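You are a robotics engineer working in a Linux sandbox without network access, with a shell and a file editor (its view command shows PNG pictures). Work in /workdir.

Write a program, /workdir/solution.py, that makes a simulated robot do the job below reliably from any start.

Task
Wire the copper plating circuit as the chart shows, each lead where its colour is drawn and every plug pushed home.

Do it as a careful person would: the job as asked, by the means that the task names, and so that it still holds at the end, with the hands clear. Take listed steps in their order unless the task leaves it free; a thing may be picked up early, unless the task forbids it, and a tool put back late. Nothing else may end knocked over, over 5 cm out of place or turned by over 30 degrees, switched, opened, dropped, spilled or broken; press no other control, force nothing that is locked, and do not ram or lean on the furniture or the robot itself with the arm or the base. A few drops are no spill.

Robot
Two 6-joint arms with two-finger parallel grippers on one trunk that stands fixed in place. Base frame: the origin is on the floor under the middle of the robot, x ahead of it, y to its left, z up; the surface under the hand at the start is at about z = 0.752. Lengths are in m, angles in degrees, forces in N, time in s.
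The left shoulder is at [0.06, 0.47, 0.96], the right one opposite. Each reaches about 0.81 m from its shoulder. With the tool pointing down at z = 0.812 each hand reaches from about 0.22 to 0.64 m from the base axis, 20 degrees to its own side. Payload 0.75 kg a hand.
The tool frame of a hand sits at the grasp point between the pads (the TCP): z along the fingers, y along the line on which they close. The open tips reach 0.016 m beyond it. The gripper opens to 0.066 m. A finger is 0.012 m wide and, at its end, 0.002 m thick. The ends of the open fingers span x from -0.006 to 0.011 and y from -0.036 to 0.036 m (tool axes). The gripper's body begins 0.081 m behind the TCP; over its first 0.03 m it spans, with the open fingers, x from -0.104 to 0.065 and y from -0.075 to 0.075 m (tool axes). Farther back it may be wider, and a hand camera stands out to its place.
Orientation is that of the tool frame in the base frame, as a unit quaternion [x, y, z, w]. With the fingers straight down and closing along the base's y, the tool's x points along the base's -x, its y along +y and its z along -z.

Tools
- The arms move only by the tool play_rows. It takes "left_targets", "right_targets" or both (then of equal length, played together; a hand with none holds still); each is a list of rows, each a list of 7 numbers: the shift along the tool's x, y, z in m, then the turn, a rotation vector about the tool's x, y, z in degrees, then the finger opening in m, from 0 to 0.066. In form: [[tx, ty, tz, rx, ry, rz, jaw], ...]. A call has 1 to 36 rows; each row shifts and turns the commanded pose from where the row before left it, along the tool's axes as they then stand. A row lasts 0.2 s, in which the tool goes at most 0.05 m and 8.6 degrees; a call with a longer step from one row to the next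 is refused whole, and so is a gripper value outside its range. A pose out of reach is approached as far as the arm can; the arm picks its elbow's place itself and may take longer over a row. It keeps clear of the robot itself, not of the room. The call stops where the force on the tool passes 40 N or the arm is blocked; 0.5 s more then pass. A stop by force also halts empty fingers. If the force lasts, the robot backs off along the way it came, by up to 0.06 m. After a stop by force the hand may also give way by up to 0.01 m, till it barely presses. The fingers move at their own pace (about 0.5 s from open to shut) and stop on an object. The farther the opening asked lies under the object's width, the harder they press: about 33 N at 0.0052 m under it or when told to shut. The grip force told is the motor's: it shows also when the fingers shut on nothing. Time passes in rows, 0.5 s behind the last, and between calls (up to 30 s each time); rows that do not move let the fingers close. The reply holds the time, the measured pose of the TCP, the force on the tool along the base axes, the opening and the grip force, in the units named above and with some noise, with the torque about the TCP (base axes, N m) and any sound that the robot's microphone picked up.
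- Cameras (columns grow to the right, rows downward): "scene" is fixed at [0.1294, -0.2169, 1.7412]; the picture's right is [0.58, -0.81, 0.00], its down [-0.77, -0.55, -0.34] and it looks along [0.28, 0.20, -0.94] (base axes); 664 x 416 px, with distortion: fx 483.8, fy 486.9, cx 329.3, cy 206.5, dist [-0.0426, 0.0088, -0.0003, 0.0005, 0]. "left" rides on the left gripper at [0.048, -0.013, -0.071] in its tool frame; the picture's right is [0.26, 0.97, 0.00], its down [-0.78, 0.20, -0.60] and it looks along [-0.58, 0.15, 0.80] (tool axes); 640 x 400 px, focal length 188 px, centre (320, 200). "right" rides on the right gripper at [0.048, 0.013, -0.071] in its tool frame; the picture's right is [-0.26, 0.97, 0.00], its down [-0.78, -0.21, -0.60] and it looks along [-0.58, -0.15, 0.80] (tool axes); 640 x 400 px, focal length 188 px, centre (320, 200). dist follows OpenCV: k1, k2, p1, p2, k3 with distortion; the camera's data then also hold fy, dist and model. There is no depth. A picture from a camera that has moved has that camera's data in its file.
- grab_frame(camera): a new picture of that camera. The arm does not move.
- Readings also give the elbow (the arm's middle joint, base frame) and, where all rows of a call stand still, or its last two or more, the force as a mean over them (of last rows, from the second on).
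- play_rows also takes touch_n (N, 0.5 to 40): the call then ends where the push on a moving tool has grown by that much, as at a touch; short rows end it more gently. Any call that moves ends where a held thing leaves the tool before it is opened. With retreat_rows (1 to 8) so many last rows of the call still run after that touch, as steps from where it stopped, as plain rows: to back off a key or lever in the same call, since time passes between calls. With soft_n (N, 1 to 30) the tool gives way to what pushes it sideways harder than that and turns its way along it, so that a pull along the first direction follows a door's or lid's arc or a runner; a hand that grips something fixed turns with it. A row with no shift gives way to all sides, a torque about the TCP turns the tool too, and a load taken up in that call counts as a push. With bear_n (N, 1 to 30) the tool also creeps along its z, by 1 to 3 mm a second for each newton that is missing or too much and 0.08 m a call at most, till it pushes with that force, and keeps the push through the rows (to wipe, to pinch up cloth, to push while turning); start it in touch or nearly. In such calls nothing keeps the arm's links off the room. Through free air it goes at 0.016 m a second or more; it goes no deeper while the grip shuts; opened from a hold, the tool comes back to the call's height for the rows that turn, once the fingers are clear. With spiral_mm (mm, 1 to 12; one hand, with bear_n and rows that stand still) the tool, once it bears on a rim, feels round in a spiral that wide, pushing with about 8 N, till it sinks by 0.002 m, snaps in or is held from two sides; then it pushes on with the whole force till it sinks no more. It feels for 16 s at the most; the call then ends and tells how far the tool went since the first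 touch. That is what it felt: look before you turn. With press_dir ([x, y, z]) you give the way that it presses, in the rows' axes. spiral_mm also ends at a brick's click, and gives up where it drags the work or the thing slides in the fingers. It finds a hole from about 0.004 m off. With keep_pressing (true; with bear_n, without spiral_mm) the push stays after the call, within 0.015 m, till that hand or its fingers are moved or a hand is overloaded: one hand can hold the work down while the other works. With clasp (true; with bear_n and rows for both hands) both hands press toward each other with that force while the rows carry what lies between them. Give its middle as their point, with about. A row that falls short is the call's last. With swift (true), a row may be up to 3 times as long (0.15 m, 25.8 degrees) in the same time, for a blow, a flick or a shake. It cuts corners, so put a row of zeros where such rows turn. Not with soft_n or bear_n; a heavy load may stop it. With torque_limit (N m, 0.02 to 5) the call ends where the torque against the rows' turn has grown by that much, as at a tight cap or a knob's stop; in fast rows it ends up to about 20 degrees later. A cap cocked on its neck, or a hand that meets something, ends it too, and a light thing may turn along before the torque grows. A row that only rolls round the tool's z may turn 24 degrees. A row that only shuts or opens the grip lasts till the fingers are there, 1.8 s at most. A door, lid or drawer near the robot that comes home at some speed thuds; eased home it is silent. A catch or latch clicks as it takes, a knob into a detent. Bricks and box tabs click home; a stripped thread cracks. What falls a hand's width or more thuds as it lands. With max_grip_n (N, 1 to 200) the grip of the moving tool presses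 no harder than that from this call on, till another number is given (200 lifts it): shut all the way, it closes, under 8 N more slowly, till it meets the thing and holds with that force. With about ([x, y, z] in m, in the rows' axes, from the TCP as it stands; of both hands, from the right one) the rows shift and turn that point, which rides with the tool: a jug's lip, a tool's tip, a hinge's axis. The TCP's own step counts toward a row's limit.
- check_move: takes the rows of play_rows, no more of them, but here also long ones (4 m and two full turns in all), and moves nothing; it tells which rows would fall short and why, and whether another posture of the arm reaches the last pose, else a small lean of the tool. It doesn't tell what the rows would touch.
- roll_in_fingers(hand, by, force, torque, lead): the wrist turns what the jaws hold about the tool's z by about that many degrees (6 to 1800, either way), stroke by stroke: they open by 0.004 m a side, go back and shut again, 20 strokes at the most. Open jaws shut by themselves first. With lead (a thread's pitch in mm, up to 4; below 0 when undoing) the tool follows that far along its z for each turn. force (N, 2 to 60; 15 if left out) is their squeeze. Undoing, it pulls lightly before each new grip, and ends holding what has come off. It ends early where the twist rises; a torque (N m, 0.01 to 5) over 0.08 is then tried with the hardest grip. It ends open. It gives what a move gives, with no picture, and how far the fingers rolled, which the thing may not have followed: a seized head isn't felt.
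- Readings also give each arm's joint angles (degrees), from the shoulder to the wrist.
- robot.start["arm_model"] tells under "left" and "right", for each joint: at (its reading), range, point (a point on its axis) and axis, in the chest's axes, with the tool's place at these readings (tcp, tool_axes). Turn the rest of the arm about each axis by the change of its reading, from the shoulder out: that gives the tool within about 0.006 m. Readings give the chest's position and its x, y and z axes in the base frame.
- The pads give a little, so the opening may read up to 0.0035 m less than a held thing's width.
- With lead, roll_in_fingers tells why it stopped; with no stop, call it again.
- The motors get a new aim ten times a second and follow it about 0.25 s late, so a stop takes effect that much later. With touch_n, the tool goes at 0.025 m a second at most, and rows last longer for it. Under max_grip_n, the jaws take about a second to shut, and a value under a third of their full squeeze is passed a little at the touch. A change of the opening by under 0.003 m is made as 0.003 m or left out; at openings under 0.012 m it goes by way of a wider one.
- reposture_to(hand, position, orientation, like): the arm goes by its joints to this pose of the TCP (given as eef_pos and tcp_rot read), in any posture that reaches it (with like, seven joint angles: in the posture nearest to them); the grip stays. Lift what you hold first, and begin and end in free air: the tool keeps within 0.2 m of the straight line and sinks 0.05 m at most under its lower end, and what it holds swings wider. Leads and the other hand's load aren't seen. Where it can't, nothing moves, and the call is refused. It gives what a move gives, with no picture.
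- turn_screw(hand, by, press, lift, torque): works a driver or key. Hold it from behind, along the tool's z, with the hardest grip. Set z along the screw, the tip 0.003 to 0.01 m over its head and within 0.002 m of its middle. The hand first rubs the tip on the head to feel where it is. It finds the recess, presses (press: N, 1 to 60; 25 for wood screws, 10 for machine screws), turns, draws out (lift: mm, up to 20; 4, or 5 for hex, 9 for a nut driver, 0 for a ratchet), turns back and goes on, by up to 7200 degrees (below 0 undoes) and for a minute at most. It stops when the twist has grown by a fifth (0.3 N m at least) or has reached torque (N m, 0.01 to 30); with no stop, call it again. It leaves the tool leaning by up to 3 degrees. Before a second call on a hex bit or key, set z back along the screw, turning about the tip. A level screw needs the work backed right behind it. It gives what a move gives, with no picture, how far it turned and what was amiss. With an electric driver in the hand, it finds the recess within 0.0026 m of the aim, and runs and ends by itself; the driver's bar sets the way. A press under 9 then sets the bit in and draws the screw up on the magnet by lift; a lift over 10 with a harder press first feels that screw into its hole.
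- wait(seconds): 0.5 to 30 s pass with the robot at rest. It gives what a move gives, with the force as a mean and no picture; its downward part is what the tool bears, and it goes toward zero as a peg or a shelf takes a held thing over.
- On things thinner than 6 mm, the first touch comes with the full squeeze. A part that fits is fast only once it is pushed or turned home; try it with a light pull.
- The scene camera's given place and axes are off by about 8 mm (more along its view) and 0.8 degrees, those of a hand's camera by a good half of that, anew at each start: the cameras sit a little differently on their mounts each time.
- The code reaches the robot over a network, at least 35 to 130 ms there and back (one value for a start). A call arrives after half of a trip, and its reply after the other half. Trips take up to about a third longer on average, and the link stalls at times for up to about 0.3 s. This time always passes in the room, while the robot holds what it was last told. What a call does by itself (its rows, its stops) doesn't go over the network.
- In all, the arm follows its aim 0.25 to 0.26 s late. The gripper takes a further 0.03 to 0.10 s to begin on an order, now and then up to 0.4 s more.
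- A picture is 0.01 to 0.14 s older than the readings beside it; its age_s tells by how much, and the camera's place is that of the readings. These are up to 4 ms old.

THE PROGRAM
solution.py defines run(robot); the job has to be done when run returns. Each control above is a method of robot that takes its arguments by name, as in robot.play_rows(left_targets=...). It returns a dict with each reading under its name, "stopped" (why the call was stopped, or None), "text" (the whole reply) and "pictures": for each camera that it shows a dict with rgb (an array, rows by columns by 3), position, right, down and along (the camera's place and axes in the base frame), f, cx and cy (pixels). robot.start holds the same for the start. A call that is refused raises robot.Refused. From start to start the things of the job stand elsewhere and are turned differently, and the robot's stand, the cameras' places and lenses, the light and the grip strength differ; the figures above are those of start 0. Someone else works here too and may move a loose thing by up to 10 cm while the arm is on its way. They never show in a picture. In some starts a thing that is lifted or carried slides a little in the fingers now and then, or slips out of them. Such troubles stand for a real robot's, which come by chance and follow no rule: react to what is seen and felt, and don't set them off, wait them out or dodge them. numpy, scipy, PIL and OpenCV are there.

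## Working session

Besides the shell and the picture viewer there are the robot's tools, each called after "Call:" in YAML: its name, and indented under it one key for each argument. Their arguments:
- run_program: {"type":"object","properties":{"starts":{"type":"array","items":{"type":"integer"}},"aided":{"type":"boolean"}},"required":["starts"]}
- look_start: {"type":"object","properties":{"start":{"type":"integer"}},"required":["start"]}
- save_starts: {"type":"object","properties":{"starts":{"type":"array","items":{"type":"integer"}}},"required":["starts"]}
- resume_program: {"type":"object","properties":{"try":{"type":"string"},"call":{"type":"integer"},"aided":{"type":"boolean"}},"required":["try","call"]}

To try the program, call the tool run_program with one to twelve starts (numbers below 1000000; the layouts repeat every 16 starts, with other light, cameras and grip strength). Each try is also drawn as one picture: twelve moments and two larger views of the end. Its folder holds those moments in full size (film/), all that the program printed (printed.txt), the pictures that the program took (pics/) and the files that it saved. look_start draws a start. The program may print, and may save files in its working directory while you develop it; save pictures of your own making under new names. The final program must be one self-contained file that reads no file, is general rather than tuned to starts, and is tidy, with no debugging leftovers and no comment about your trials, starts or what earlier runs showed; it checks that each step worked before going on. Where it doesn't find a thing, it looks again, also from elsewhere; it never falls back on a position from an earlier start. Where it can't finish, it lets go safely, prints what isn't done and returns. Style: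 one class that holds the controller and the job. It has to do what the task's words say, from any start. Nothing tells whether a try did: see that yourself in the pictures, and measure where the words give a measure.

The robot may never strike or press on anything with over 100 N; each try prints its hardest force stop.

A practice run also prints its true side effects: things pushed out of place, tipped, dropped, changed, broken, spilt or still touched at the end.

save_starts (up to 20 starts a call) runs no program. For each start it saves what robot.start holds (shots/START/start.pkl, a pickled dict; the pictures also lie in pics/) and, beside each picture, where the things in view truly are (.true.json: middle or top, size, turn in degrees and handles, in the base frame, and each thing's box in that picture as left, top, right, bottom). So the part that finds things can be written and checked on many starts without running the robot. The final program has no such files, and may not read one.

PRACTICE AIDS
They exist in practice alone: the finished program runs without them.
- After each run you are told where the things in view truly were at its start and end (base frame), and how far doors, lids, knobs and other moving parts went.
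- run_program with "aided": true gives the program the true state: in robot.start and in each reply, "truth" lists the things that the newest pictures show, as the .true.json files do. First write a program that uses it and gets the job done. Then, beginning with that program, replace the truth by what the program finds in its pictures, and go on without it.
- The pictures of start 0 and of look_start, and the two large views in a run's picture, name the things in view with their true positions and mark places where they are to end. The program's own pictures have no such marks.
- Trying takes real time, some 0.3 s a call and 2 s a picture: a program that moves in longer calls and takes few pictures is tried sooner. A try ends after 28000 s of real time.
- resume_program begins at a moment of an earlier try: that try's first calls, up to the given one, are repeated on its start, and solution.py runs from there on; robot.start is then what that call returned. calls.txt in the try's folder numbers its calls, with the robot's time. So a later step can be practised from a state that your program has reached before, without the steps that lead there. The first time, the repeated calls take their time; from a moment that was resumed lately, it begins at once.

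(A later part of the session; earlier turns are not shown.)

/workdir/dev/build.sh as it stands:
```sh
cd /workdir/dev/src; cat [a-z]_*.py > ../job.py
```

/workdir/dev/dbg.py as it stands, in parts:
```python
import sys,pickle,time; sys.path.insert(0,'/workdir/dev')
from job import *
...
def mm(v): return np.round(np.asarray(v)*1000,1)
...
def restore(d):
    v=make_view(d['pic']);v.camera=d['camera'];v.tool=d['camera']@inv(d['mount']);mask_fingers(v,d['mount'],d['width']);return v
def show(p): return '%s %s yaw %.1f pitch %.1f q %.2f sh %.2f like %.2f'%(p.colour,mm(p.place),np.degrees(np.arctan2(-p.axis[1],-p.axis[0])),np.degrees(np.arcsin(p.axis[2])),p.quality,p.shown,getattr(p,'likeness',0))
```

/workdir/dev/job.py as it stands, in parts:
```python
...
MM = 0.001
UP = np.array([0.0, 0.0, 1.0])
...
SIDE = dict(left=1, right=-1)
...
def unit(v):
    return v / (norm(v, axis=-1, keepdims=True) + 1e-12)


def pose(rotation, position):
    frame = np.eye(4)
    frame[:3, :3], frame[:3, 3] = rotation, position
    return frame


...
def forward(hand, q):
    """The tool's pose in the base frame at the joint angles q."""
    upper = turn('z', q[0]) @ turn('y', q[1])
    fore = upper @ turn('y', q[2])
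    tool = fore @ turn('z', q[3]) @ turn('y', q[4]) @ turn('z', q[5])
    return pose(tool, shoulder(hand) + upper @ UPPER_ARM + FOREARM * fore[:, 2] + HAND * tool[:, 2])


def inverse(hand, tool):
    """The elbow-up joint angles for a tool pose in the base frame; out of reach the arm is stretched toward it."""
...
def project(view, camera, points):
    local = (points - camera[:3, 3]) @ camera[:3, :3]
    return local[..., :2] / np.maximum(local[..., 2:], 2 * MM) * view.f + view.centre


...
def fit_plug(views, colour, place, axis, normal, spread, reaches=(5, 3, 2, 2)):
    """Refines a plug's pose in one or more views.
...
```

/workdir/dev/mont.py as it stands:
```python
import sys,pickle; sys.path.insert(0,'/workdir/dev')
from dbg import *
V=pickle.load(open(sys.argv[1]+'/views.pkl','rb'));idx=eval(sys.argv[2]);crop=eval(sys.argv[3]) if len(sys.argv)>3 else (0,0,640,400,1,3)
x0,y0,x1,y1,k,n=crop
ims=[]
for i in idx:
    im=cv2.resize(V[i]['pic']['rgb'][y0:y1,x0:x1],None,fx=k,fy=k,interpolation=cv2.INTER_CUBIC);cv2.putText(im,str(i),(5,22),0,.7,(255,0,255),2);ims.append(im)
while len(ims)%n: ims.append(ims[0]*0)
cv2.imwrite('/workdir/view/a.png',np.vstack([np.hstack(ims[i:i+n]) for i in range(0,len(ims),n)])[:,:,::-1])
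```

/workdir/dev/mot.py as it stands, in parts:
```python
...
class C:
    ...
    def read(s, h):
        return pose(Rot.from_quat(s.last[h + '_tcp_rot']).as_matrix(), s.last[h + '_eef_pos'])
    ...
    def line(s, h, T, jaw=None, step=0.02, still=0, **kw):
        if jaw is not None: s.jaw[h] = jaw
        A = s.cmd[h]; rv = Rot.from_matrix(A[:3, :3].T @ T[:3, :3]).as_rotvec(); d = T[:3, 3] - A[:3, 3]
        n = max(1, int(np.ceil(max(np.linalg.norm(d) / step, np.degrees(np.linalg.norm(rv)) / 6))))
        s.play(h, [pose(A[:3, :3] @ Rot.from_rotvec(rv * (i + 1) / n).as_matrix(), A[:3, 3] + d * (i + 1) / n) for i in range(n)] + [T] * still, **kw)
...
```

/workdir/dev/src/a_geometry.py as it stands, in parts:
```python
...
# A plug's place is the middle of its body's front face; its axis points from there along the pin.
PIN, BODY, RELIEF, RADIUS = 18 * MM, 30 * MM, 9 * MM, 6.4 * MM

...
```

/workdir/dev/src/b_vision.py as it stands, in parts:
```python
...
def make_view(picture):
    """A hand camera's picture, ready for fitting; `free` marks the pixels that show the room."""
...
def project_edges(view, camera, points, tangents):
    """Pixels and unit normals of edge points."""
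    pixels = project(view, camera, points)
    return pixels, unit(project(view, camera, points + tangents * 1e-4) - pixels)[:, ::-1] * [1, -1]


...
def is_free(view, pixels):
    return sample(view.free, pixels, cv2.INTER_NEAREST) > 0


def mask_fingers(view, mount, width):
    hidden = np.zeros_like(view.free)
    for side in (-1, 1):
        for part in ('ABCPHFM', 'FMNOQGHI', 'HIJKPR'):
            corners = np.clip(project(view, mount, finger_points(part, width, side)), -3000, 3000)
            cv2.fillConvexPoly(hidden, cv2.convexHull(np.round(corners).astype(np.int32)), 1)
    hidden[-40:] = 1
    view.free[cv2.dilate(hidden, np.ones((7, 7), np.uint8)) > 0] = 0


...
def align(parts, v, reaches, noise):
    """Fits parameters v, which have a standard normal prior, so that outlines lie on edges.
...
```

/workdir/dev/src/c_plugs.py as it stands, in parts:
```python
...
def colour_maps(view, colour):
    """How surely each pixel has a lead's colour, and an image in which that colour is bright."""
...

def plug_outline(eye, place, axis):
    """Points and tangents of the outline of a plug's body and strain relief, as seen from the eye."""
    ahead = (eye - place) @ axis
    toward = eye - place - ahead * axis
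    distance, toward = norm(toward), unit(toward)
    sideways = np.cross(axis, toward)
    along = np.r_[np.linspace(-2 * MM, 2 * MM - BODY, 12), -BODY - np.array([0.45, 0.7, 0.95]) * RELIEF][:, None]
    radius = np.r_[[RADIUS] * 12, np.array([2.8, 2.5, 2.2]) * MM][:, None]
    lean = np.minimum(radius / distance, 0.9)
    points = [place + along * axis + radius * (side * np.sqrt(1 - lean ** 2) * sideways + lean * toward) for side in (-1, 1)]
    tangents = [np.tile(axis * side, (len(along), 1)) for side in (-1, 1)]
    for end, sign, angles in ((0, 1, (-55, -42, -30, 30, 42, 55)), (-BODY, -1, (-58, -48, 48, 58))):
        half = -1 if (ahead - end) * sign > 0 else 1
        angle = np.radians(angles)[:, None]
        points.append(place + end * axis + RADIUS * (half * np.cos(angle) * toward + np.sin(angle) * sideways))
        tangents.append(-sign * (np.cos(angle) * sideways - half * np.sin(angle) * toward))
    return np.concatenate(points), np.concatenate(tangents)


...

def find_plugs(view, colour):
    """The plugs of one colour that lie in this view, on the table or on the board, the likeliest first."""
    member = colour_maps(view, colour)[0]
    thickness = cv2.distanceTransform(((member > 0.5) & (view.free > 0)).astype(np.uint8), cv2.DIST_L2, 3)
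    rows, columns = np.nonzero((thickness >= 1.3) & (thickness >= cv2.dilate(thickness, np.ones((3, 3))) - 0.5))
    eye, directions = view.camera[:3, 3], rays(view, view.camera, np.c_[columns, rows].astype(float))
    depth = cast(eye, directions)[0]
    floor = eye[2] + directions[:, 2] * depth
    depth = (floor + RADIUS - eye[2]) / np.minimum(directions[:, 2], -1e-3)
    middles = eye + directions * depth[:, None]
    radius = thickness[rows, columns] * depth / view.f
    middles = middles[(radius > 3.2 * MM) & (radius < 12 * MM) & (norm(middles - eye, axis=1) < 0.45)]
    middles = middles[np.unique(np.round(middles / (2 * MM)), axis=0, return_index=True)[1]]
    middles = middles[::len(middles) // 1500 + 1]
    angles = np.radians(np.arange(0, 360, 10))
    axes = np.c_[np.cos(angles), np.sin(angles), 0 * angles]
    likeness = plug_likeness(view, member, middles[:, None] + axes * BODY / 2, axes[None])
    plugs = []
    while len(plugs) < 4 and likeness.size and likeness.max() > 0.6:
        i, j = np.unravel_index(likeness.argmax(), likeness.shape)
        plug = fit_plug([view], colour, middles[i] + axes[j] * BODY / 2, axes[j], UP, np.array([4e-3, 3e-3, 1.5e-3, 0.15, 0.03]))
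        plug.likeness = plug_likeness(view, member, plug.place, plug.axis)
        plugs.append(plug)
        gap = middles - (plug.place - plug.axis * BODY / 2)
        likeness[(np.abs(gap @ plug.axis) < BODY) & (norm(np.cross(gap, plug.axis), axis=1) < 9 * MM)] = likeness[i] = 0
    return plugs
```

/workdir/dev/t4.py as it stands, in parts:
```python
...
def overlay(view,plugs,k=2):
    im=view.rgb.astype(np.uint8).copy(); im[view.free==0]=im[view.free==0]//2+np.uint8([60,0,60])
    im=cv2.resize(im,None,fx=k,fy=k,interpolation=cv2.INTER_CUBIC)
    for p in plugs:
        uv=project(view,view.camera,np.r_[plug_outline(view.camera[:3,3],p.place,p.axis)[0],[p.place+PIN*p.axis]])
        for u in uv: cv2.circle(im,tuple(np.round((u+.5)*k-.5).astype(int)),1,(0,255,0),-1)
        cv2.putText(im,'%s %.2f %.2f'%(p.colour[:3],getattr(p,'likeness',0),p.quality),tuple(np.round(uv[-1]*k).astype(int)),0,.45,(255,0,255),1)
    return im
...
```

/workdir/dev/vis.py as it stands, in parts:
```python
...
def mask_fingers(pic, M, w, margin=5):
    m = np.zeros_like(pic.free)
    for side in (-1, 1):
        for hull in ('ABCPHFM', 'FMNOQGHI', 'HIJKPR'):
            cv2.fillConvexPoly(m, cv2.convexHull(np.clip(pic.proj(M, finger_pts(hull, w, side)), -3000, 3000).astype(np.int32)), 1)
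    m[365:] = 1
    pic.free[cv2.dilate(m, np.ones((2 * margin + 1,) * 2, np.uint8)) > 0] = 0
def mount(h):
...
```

View /workdir/view/a.png

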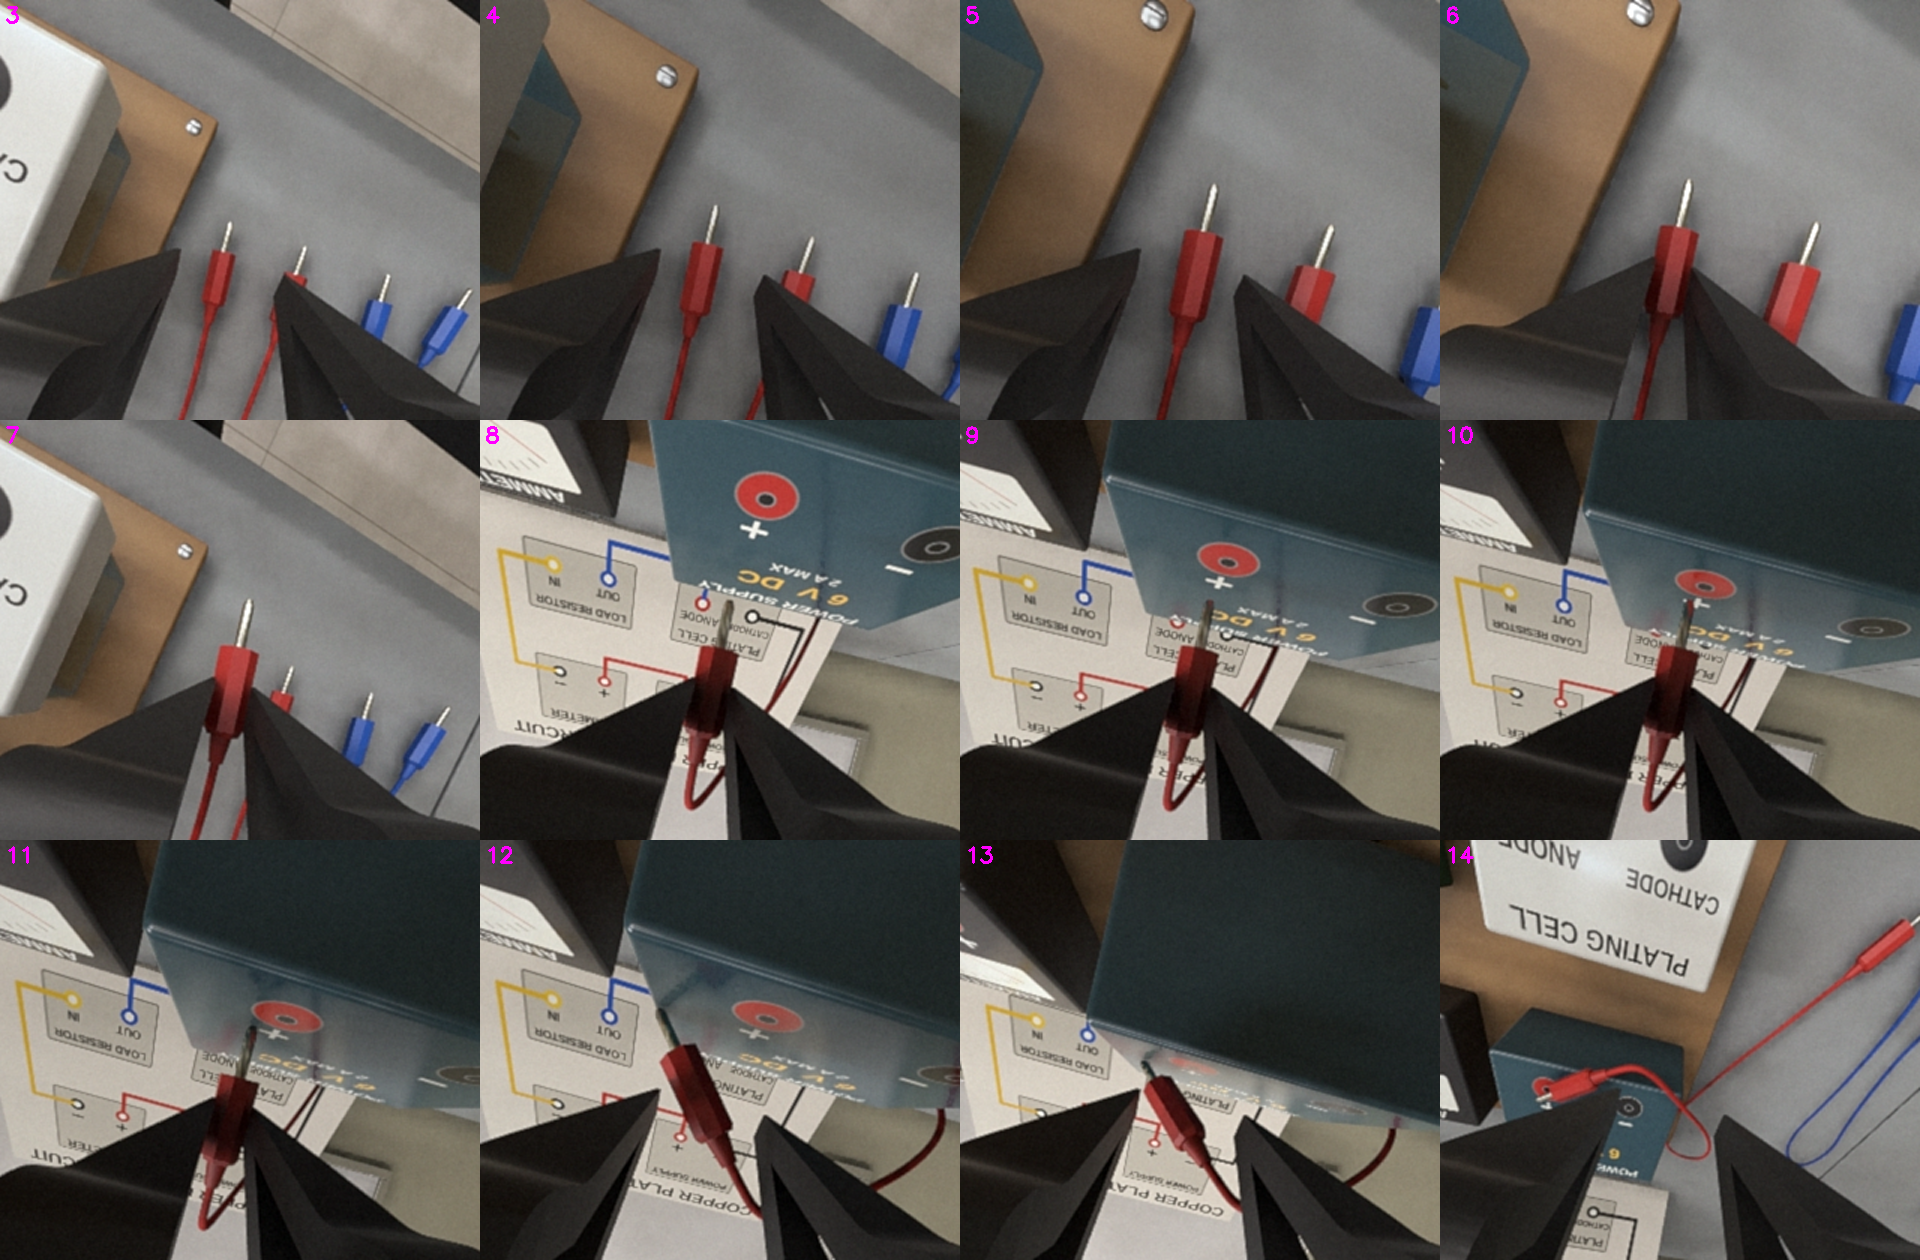

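```bash
cd /workdir; python3 dev/mont.py runs/005_start5 "[5,7,8,10,11]" "(295,95,365,245,5.5,5)"
```

```text
(no output)
```

View /workdir/view/a.png

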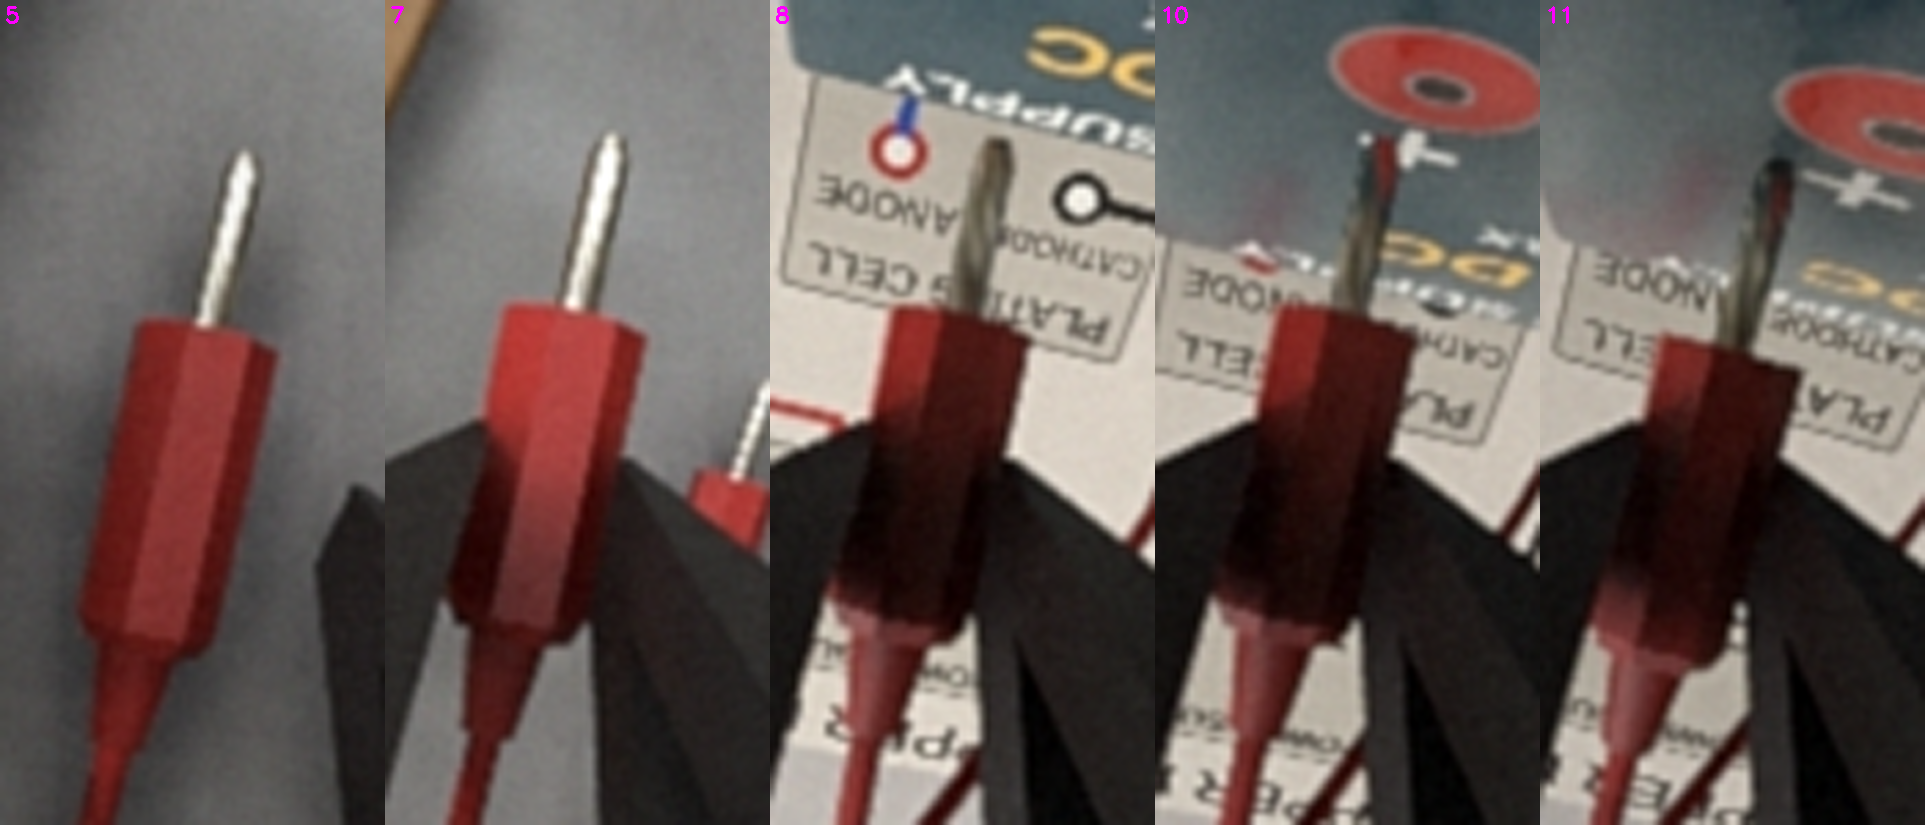

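```bash
cd /workdir; cat > dev/t6.py <<'E'
import sys,pickle; sys.path.insert(0,'/workdir/dev')
from dbg import *
V=pickle.load(open('runs/005_start5/views.pkl','rb'))
ims=[]
for i,pl,yaw in [(3,(-88.7,197.5),12),(4,(-88.3,197.5),12),(5,(-88.3,197.5),12),(4,(-95.5,240.8),7.8)]:
    v=restore(V[i]);a=-np.array([np.cos(np.radians(yaw)),np.sin(np.radians(yaw)),0])
    p=fit_plug([v],'red',np.array([*pl,6.5])*MM,a,UP,np.array([4e-3,3e-3,1e-5,.1,1e-4]));print(show(p),mm(v.camera[:3,3]))
    s=np.arange(25,-50,-.05)*MM;t=np.arange(-11,11,.05)*MM
    n=unit(np.cross(p.axis,v.camera[:3,3]-p.place))
    P=p.place+s[None,:,None]*p.axis+t[:,None,None]*n
    im=cv2.remap(V[i]['pic']['rgb'],project(v,v.camera,P).astype(np.float32),None,cv2.INTER_CUBIC)
    for k in range(25,-50,-1):
        x=(25-k)*20;cv2.line(im,(x,0),(x,25 if k%5==0 else 10),(255,255,0),1)
        if k%5==0: cv2.putText(im,str(k),(x-8,42),0,.5,(255,255,0),1)
        for y in range(-10,11): 
            if k%5==0 and y%2==0: cv2.circle(im,(x,220+y*20),1,(0,255,0),-1)
    ims.append(im)
cv2.imwrite('view/a.png',np.vstack(ims)[:,:,::-1])
E
python3 dev/t6.py
```

```text
red [-88.7 197.5   6.5] yaw 12.1 pitch -0.0 q 0.65 sh 1.00 like 0.00 [-69.9 185.3 162.9]
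red [-88.1 197.3   6.5] yaw 12.2 pitch -0.0 q 0.60 sh 1.00 like 0.00 [-70.6 187.1 125.4]
red [-88.3 197.4   6.5] yaw 12.0 pitch 0.0 q 0.57 sh 1.00 like 0.00 [-69.3 185.6 101.7]
red [-94.4 239.8   6.5] yaw 8.0 pitch -0.0 q 0.73 sh 0.25 like 0.00 [-70.6 187.1 125.4]
```

View /workdir/view/a.png

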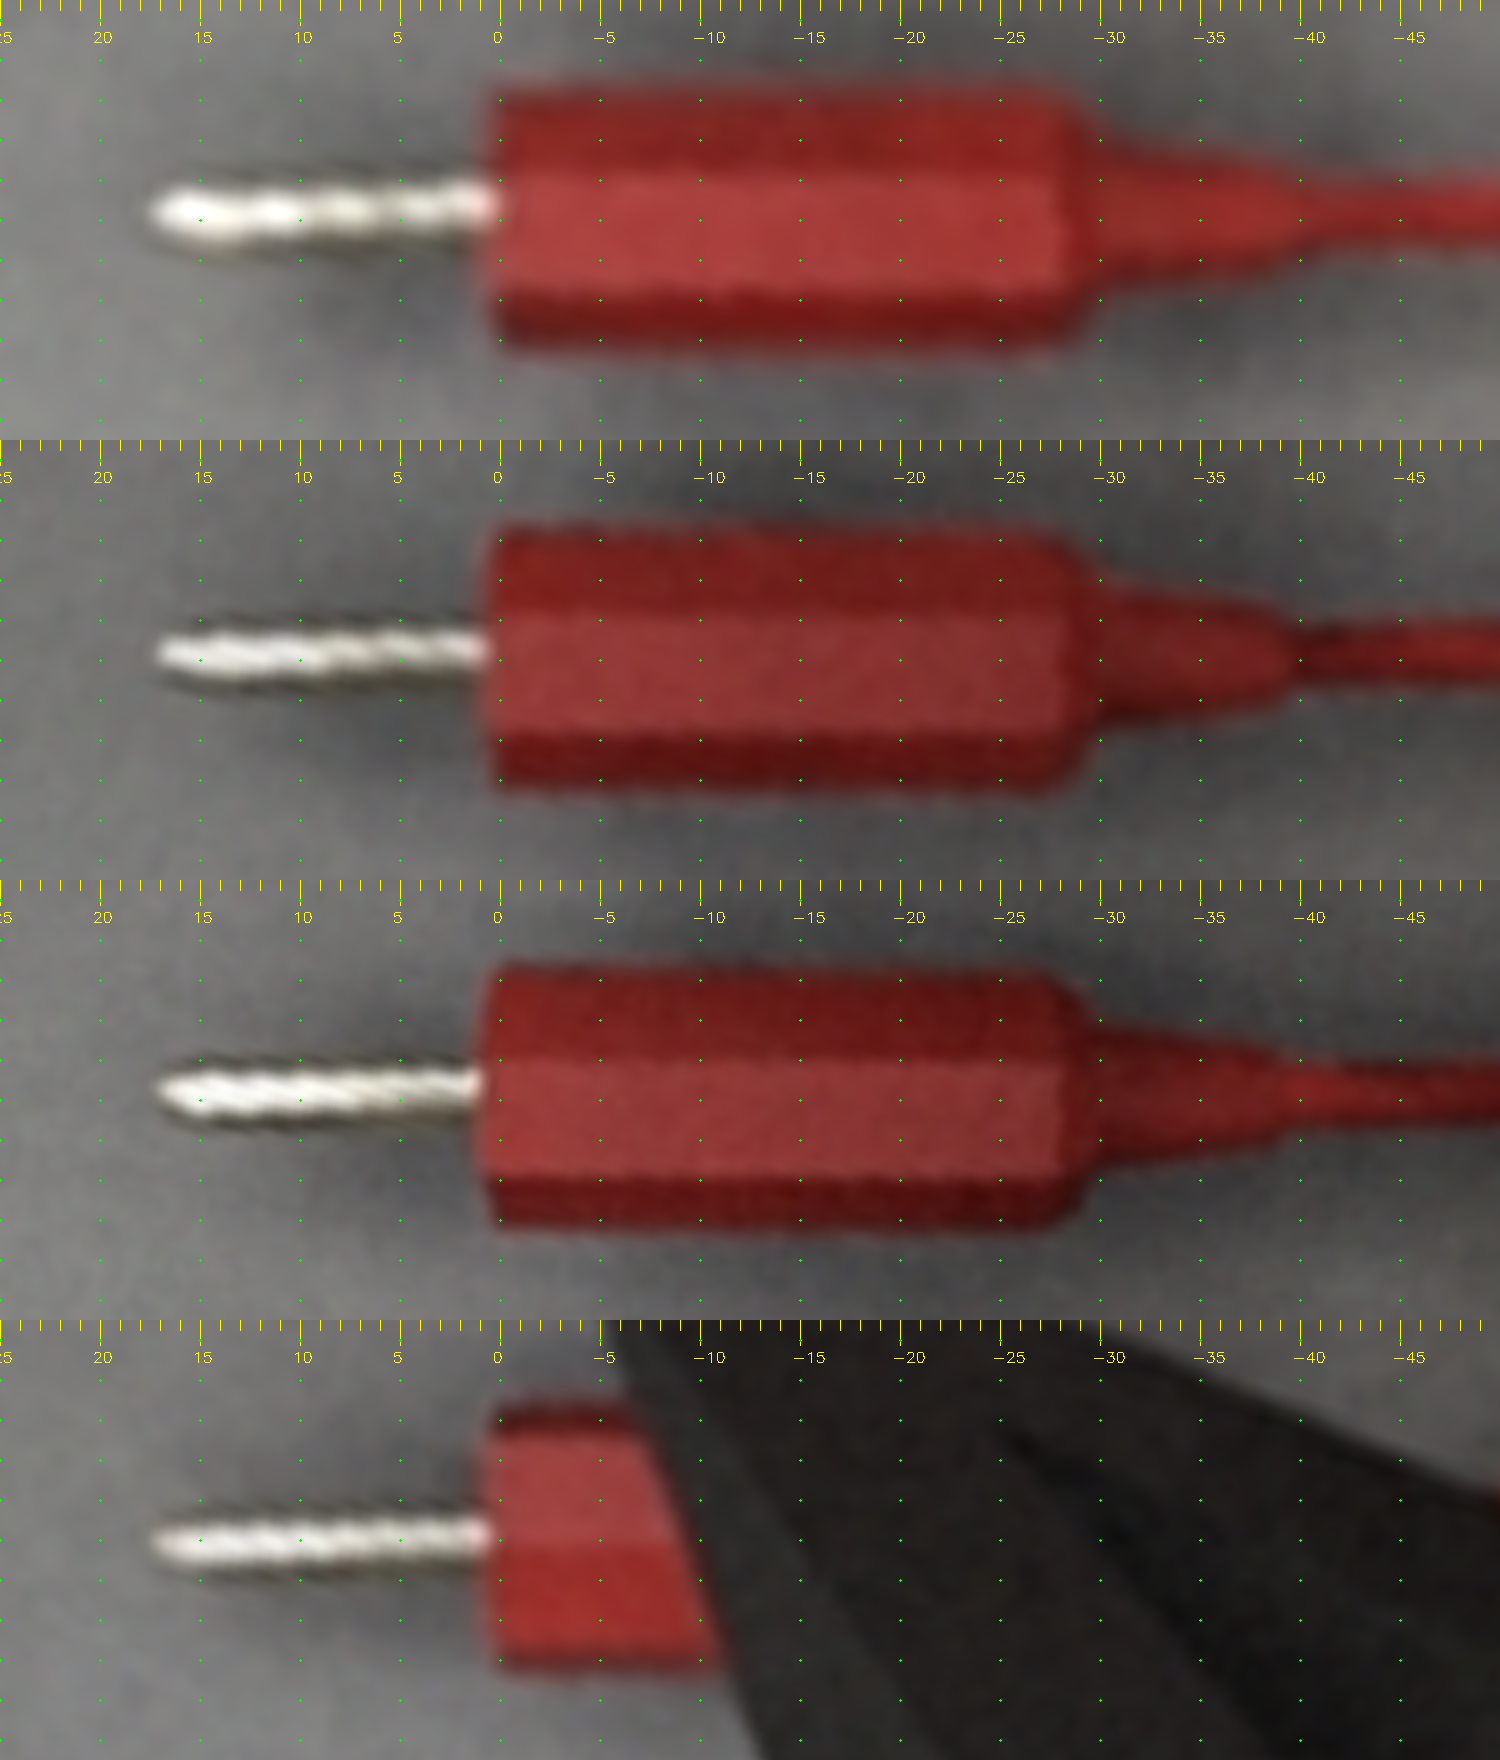

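```bash
cd /workdir; cat > dev/t7.py <<'E'
import sys,pickle; sys.path.insert(0,'/workdir/dev')
from dbg import *
np.set_printoptions(precision=2)
H=pickle.load(open('runs/004_start5/hist.pkl','rb'))
D=[];prev=None
for i,(h,cmd,r) in enumerate(H):
    T=pose(Rotation.from_quat(r[h+'_tcp_rot']).as_matrix(),r[h+'_eef_pos']);s=-SIDE[h]
    q=np.array(r[h+'_joint angles'])[[0,1,3,4,5,6]]*[s,1,1,s,1,s]
    D.append(np.r_[inverse(h,T)-q,(forward(h,q)[:3,3]-T[:3,3])*1000])
    if 42<=i<92: print(i,q-inverse(h,cmd),np.round(q-prev,1),r[h+'_ft_force'])
    prev=q
print(np.mean(D,0),np.std(D,0));print(H[5][2]['left_tcp_rot'],H[5][2]['left_joint angles'])
E
python3 dev/t7.py
```

```text
42 [-0.02 -0.61  0.31  0.4   0.85 -0.25] [ 25.2  35.9 -17.8 -58.4 -40.9  52.9] [-2.8, -5.2, 1.1]
43 [-0.12 -0.21  0.01  0.1   0.35 -0.15] [ 0.2  0.1  0.   0.  -0.2  0.4] [1.0, 0.7, 0.4]
44 [-0.02  0.09 -0.19 -0.    0.15 -0.15] [0.4 0.  0.1 0.2 0.1 0.3] [0.6, 1.1, 1.2]
45 [-0.12  0.39  0.01 -0.3  -0.05  0.25] [0.2 0.  0.5 0.  0.1 0.7] [2.8, 3.8, 0.5]
46 [-0.12  0.69  0.11 -0.3  -0.35  0.15] [0.3 0.  0.4 0.3 0.  0.2] [3.2, 4.2, -0.2]
47 [-0.12  1.09 -0.29  0.1   0.05 -0.35] [ 0.4  0.   0.   0.8  0.8 -0.1] [2.5, 3.1, -1.5]
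48 [-0.02  1.49 -0.49  0.4   0.35 -0.55] [0.5 0.  0.2 0.7 0.7 0.2] [3.6, 6.3, -1.7]
49 [-0.12  1.39 -0.09 -0.1  -0.15 -0.15] [ 0.4 -0.6  0.9  0.   0.   0.9] [3.6, 4.8, -1.9]
50 [ 0.18  1.09  0.21  0.1   0.15 -0.05] [ 0.   0.   0.  -0.1  0.  -0.2] [0.2, -0.5, -2.5]
51 [ 0.28  0.69  0.41 -0.    0.35  0.25] [-0.2 -0.1 -0.1 -0.4 -0.1  0. ] [0.4, 2.2, -1.9]
52 [0.28 0.39 0.61 0.2  0.45 0.15] [-0.3  0.  -0.1 -0.1 -0.2 -0.4] [-3.1, -2.3, -0.9]
53 [0.28 0.09 0.71 0.1  0.25 0.45] [-0.3  0.  -0.2 -0.4 -0.5  0. ] [-3.7, -3.5, -0.9]
54 [ 0.38 -0.21  0.81 -0.1   0.25  0.75] [-0.2  0.  -0.2 -0.5 -0.3  0. ] [-2.9, -5.3, 0.2]
55 [ 0.18 -0.51  0.41  0.5   0.45 -0.35] [-0.5  0.  -0.7  0.3 -0.1 -1.4] [-3.3, -3.6, 0.6]
56 [ 0.18 -0.71  0.41  0.5   0.35 -0.15] [-0.3  0.1 -0.3 -0.3 -0.4 -0.1] [-2.8, -3.4, 0.4]
57 [ 0.18 -0.71  0.51  0.5   0.35 -0.25] [-0.4  0.4 -0.3 -0.4 -0.4 -0.5] [-3.9, -4.7, 0.7]
58 [ 0.18 -0.71  0.51  0.7   0.15 -0.05] [-0.4  0.4 -0.4 -0.2 -0.6 -0.2] [-3.7, -6.0, 0.5]
59 [ 0.28 -0.61  0.61  0.1   0.35  0.15] [-0.3  0.5 -0.3 -1.  -0.2 -0.2] [-4.5, -5.2, 1.3]
60 [ 0.18 -0.81  0.71  0.2   0.15  0.25] [-0.5  0.2 -0.3 -0.3 -0.6 -0.3] [-4.1, -4.5, 0.5]
61 [ 0.18 -0.61  0.41  0.3   0.25 -0.25] [-0.1  0.3 -0.4  0.   0.  -0.6] [-2.7, -4.2, -0.2]
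62 [ 0.18 -0.61  0.41  0.4   0.25 -0.25] [-0.1  0.1 -0.1  0.  -0.1 -0.1] [-5.4, -5.3, 1.2]
63 [ 0.18 -0.51  0.41  0.5   0.35 -0.15] [-0.1  0.2 -0.1  0.   0.   0. ] [-3.5, -5.2, 1.3]
64 [ 0.18 -0.61  0.41  0.6   0.45 -0.15] [-0.1  0.  -0.1  0.   0.  -0.1] [-3.3, -4.7, 1.4]
65 [-0.12  1.09 -0.39  0.3   0.15 -0.45] [1.3 0.1 0.8 1.3 1.3 1.3] [3.6, 5.3, -1.2]
66 [ 0.09  1.22 -0.23  0.31 -0.33 -0.24] [-31.4  -5.6   6.8  70.8  48.7 -62.7] [5.7, 2.4, -2.4]
67 [-0.11  1.32 -0.23  0.21 -0.23 -0.44] [ 0.1 -0.2  0.3  0.2  0.4  0.1] [4.5, 2.5, -1.3]
68 [-0.21  1.32 -0.33  0.11 -0.23 -0.64] [ 0.2 -0.3  0.2  0.2  0.3  0.1] [5.5, 2.4, -1.5]
69 [-0.21  1.42 -0.33  0.11 -0.23 -0.74] [ 0.3 -0.2  0.3  0.3  0.3  0.2] [5.6, 3.1, -1.9]
70 [-0.21  1.32 -0.33  0.11 -0.23 -0.74] [ 0.3 -0.4  0.3  0.3  0.3  0.3] [4.6, 1.4, -1.8]
71 [-0.31  1.12  0.07  0.21 -0.53 -0.44] [ 0.3 -0.6  0.8  0.5  0.1  0.7] [5.5, 2.7, -2.4]
72 [-0.31  0.92  0.07  0.11 -0.63 -0.44] [ 0.4 -0.6  0.4  0.3  0.3  0.4] [5.1, 0.7, -1.4]
73 [-0.31  1.12 -0.13  0.21 -0.43 -0.44] [ 0.5 -0.3  0.3  0.6  0.7  0.5] [5.1, 1.8, -1.5]
74 [-0.01  0.82  0.17  0.41 -0.13 -0.14] [ 0.   0.   0.  -0.1  0.   0. ] [0.9, 0.1, -2.1]
75 [0.09 0.42 0.47 0.31 0.07 0.06] [-0.2 -0.1  0.  -0.4 -0.1 -0.1] [-0.6, -0.3, -1.2]
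76 [ 0.09  0.12  0.67  0.51  0.07 -0.14] [-0.3  0.  -0.1 -0.1 -0.3 -0.5] [-2.6, -0.5, -1.0]
77 [ 0.09 -0.18  0.57  0.31  0.27  0.06] [-0.3  0.  -0.4 -0.5 -0.1 -0.1] [-3.2, -1.4, -0.7]
78 [ 0.09 -0.48  0.47  0.41  0.27 -0.04] [-0.3  0.  -0.4 -0.2 -0.3 -0.4] [-4.2, -1.6, 0.8]
79 [ 0.09 -0.78  0.57  0.51  0.17 -0.14] [-0.3  0.  -0.2 -0.2 -0.4 -0.4] [-5.1, -1.6, 0.5]
80 [ 0.19 -0.48  0.27  0.51  0.47 -0.04] [-0.2  0.6 -0.6 -0.3  0.  -0.2] [-5.4, -2.4, 0.1]
81 [ 0.19 -0.58  0.47  0.31  0.17 -0.24] [-0.4  0.3 -0.2 -0.6 -0.7 -0.6] [-3.6, -1.7, 0.8]
82 [ 0.19 -0.58  0.37  0.31  0.57 -0.14] [-0.4  0.4 -0.5 -0.4  0.  -0.3] [-5.9, -2.0, 1.5]
83 [ 0.09 -0.68  0.57  0.51  0.27 -0.34] [-0.5  0.3 -0.2 -0.2 -0.7 -0.6] [-6.0, -2.5, 0.1]
84 [ 0.19 -0.68  0.47  0.51  0.37 -0.14] [-0.3  0.4 -0.5 -0.4 -0.3 -0.2] [-4.3, -1.1, -0.6]
85 [ 0.19 -0.58  0.37  0.51  0.47 -0.14] [-0.1  0.2 -0.2 -0.1  0.  -0.1] [-5.7, -1.7, 0.8]
86 [ 0.09 -0.48  0.27  0.51  0.57 -0.24] [-0.2  0.2 -0.2 -0.1  0.  -0.2] [-5.4, -2.4, 1.1]
87 [ 0.09 -0.48  0.37  0.51  0.57 -0.24] [-0.1  0.1  0.  -0.1 -0.1 -0.1] [-5.4, -2.0, 0.3]
88 [ 0.19 -0.58  0.37  0.21  0.27 -0.04] [ 0.   0.  -0.1 -0.4 -0.4  0.1] [-3.3, -1.4, 1.7]
89 [-0.21  1.02 -0.03  0.11 -0.33 -0.34] [1.2 0.  1.2 1.5 1.  1.3] [4.7, 1.6, -1.5]
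90 [ 0.05  1.24  0.37 -0.2   0.29 -0.15] [ 27.2  -6.9 -13.9 -12.7  -5.5  30.1] [0.1, 0.9, -2.4]
91 [-0.09 -0.95  0.44  0.66  0.36 -0.5 ] [-95.3 -16.7  17.3 -23.6 -21.8   2.3] [-3.5, 3.3, -1.4]
[ 0.   -0.02  0.02 -0.02 -0.01  0.04 -0.01 -0.   -0.07] [0.04 0.04 0.06 0.11 0.07 0.13 0.24 0.22 0.27]
[0.003, 0.996, -0.002, 0.088] [48.8, 28.7, 0.0, 73.6, -7.8, 71.0, 50.5]
```

```bash
cd /workdir/dev/src; python3 - <<'E'
s=open('a_geometry.py').read()
s=s.replace("PIN, BODY, RELIEF, RADIUS = 18 * MM, 30 * MM, 9 * MM, 6.4 * MM","PIN, BODY, RADIUS = 17 * MM, 29 * MM, 6.5 * MM")
open('a_geometry.py','w').write(s)
s=open('b_vision.py').read()
s=s.replace("def mask_fingers(view, mount, width):","def mask_fingers(view, mount, width, margin=3):").replace("np.ones((7, 7), np.uint8)","np.ones((2 * margin + 1,) * 2, np.uint8)")
open('b_vision.py','w').write(s)
s=open('c_plugs.py').read()
a=s.index('def plug_outline');b=s.index('def find_plugs')
s=s[:a]+'''def plug_outline(eye, place, axis, girth=0.0):
    """Points and tangents of the outline of a plug's body and strain relief, as seen from the eye."""
    ahead = (eye - place) @ axis
    toward = eye - place - ahead * axis
    distance, toward = norm(toward), unit(toward)
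    sideways, body = np.cross(axis, toward), 6.3 * MM + girth
    along = np.array([-1.5, -3, -4.5, -6, -8, -11, -14, -17, -20, -23, -25, -28.1, -32, -34, -36, -38])[:, None] * MM
    radius = np.r_[[body] * 11, body - 0.8 * MM, np.array([3.25, 3.0, 2.75, 2.5]) * MM][:, None]
    taper = np.r_[[0] * 11, 0.75, [0.12] * 4][:, None]
    lean = np.minimum(radius / distance, 0.9)
    points, tangents = [], []
    for side in (-1, 1):
        outward = side * np.sqrt(1 - lean ** 2) * sideways + lean * toward
        points.append(place + along * axis + radius * outward)
        tangents.append(side * (axis + taper * outward))
    angle, half = np.radians([-58, -48, -38, -28, 28, 38, 48, 58])[:, None], -1 if ahead > 0 else 1
    points.append(place + (body - 0.3 * MM) * (half * np.cos(angle) * toward + np.sin(angle) * sideways))
    tangents.append(half * np.sin(angle) * toward - np.cos(angle) * sideways)
    return np.concatenate(points), np.concatenate(tangents)


def fit_plug(views, colour, place, axis, normal, spread, reaches=(5, 3, 2, 2)):
    """Refines a plug's pose in one or more views.

    The spread is that of the body's middle along the axis, across it and along the normal, then that of the axis toward
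    the last two directions. The body's apparent girth is fitted too, for it depends on how the plug is rolled.
    """
    across = unit(np.cross(normal, axis))
    basis, spread = np.array([axis, across, np.cross(axis, across)]), np.r_[spread, 0.3 * MM]

    def placed(v):
        v = v * spread
        moved = unit(axis + v[3:5] @ basis[1:])
        return place + (moved - axis) * BODY / 2 + v[:3] @ basis, moved, v[5]

    def part(view):
        def outline(v):
            return project_edges(view, view.camera, *plug_outline(view.camera[:3, 3], *placed(v)))
        return view, colour_maps(view, colour)[1], outline, np.full((40, 1), 90.0)

    parts = [part(view) for view in views]
    v, fit, covariance = align(parts, np.zeros(6), reaches, 1.0)
    shown = np.concatenate([is_free(view, outline(v)[0]) for view, _, outline, _ in parts])
    place, axis, girth = placed(v)
    return SimpleNamespace(colour=colour, place=place, axis=axis, girth=girth, quality=fit.sum() / max(shown.sum(), 8),
                           shown=shown.mean(), doubt=np.sqrt(np.diag(covariance)) * spread)


'''+s[b:]
open('c_plugs.py','w').write(s)
E
sh ../build.sh; cd /workdir; cat > dev/t8.py <<'E'
import sys,pickle; sys.path.insert(0,'/workdir/dev')
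from dbg import *
from t4 import overlay
V=pickle.load(open('runs/005_start5/views.pkl','rb'))
ims=[]
for i in (2,3,4,5):
    v=restore(V[i]);a=-np.array([np.cos(np.radians(12)),np.sin(np.radians(12)),0])
    p=fit_plug([v],'red',np.array([-88.3,197.5,6.5])*MM,a,UP,np.array([4e-3,3e-3,6e-3,.1,.1]));print(show(p),mm(p.girth),mm(p.doubt))
for i in range(6,12):
    d=V[i];v=make_view(d['pic']);v.camera=d['mount'];mask_fingers(v,d['mount'],d['width'],0)
    a=unit(np.array([.853,0,.522]))
    p=fit_plug([v],'red',np.array([19,0,19])*MM,a,np.cross(a,[0,1,0]),np.array([3e-3,1e-3,3e-3,.03,.1]));print(i,mm(p.place),np.round(np.degrees([np.arctan2(p.axis[0],p.axis[2]),p.axis[1]]),1),'%.2f'%p.quality,mm(p.girth),mm(p.doubt))
    ims.append(overlay(v,[p],5)[475:1225,1475:1825])
cv2.imwrite('view/a.png',np.hstack(ims)[:,:,::-1])
E
python3 dev/t8.py
```

```text
red [-88.9 197.8   7.5] yaw 12.2 pitch -0.5 q 0.74 sh 1.00 like 0.00 0.1 [ 0.7  0.7  5.3 31.3 95.8  0.2]
red [-88.5 197.4   8.7] yaw 11.8 pitch -0.3 q 0.76 sh 1.00 like 0.00 0.1 [ 0.6  0.5  4.  21.2 93.7  0.2]
red [-87.9 197.2   8.3] yaw 12.0 pitch 0.1 q 0.72 sh 1.00 like 0.00 0.1 [ 0.5  0.4  3.1 18.6 90.   0.2]
red [-88.1 197.2   7.8] yaw 11.9 pitch 0.5 q 0.69 sh 1.00 like 0.00 0.1 [ 0.4  0.4  2.4 19.1 86.   0.2]
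6 [18.6 -0.5 19.2] [58.3 -0.5] 0.67 0.1 [ 0.4  0.3  1.9 16.8 80.4  0.2]
7 [18.6 -0.5 19.2] [58.6 -0.4] 0.73 0.1 [ 0.4  0.4  1.9 16.7 79.6  0.2]
8 [18.4 -0.5 19.2] [58.5 -0.2] 0.74 0.1 [ 0.4  0.3  1.9 15.6 80.2  0.2]
9 [18.4 -0.5 19.1] [59.2 -0.2] 0.72 0.1 [ 0.4  0.3  1.9 15.5 79.5  0.2]
10 [18.7 -0.5 19. ] [59.1 -0.1] 0.73 0.1 [ 0.4  0.3  1.9 15.4 80.1  0.2]
11 [20.3 -0.2 18.9] [58.8  0. ] 0.25 0.1 [ 0.6  0.5  2.2 26.8 90.   0.2]
```

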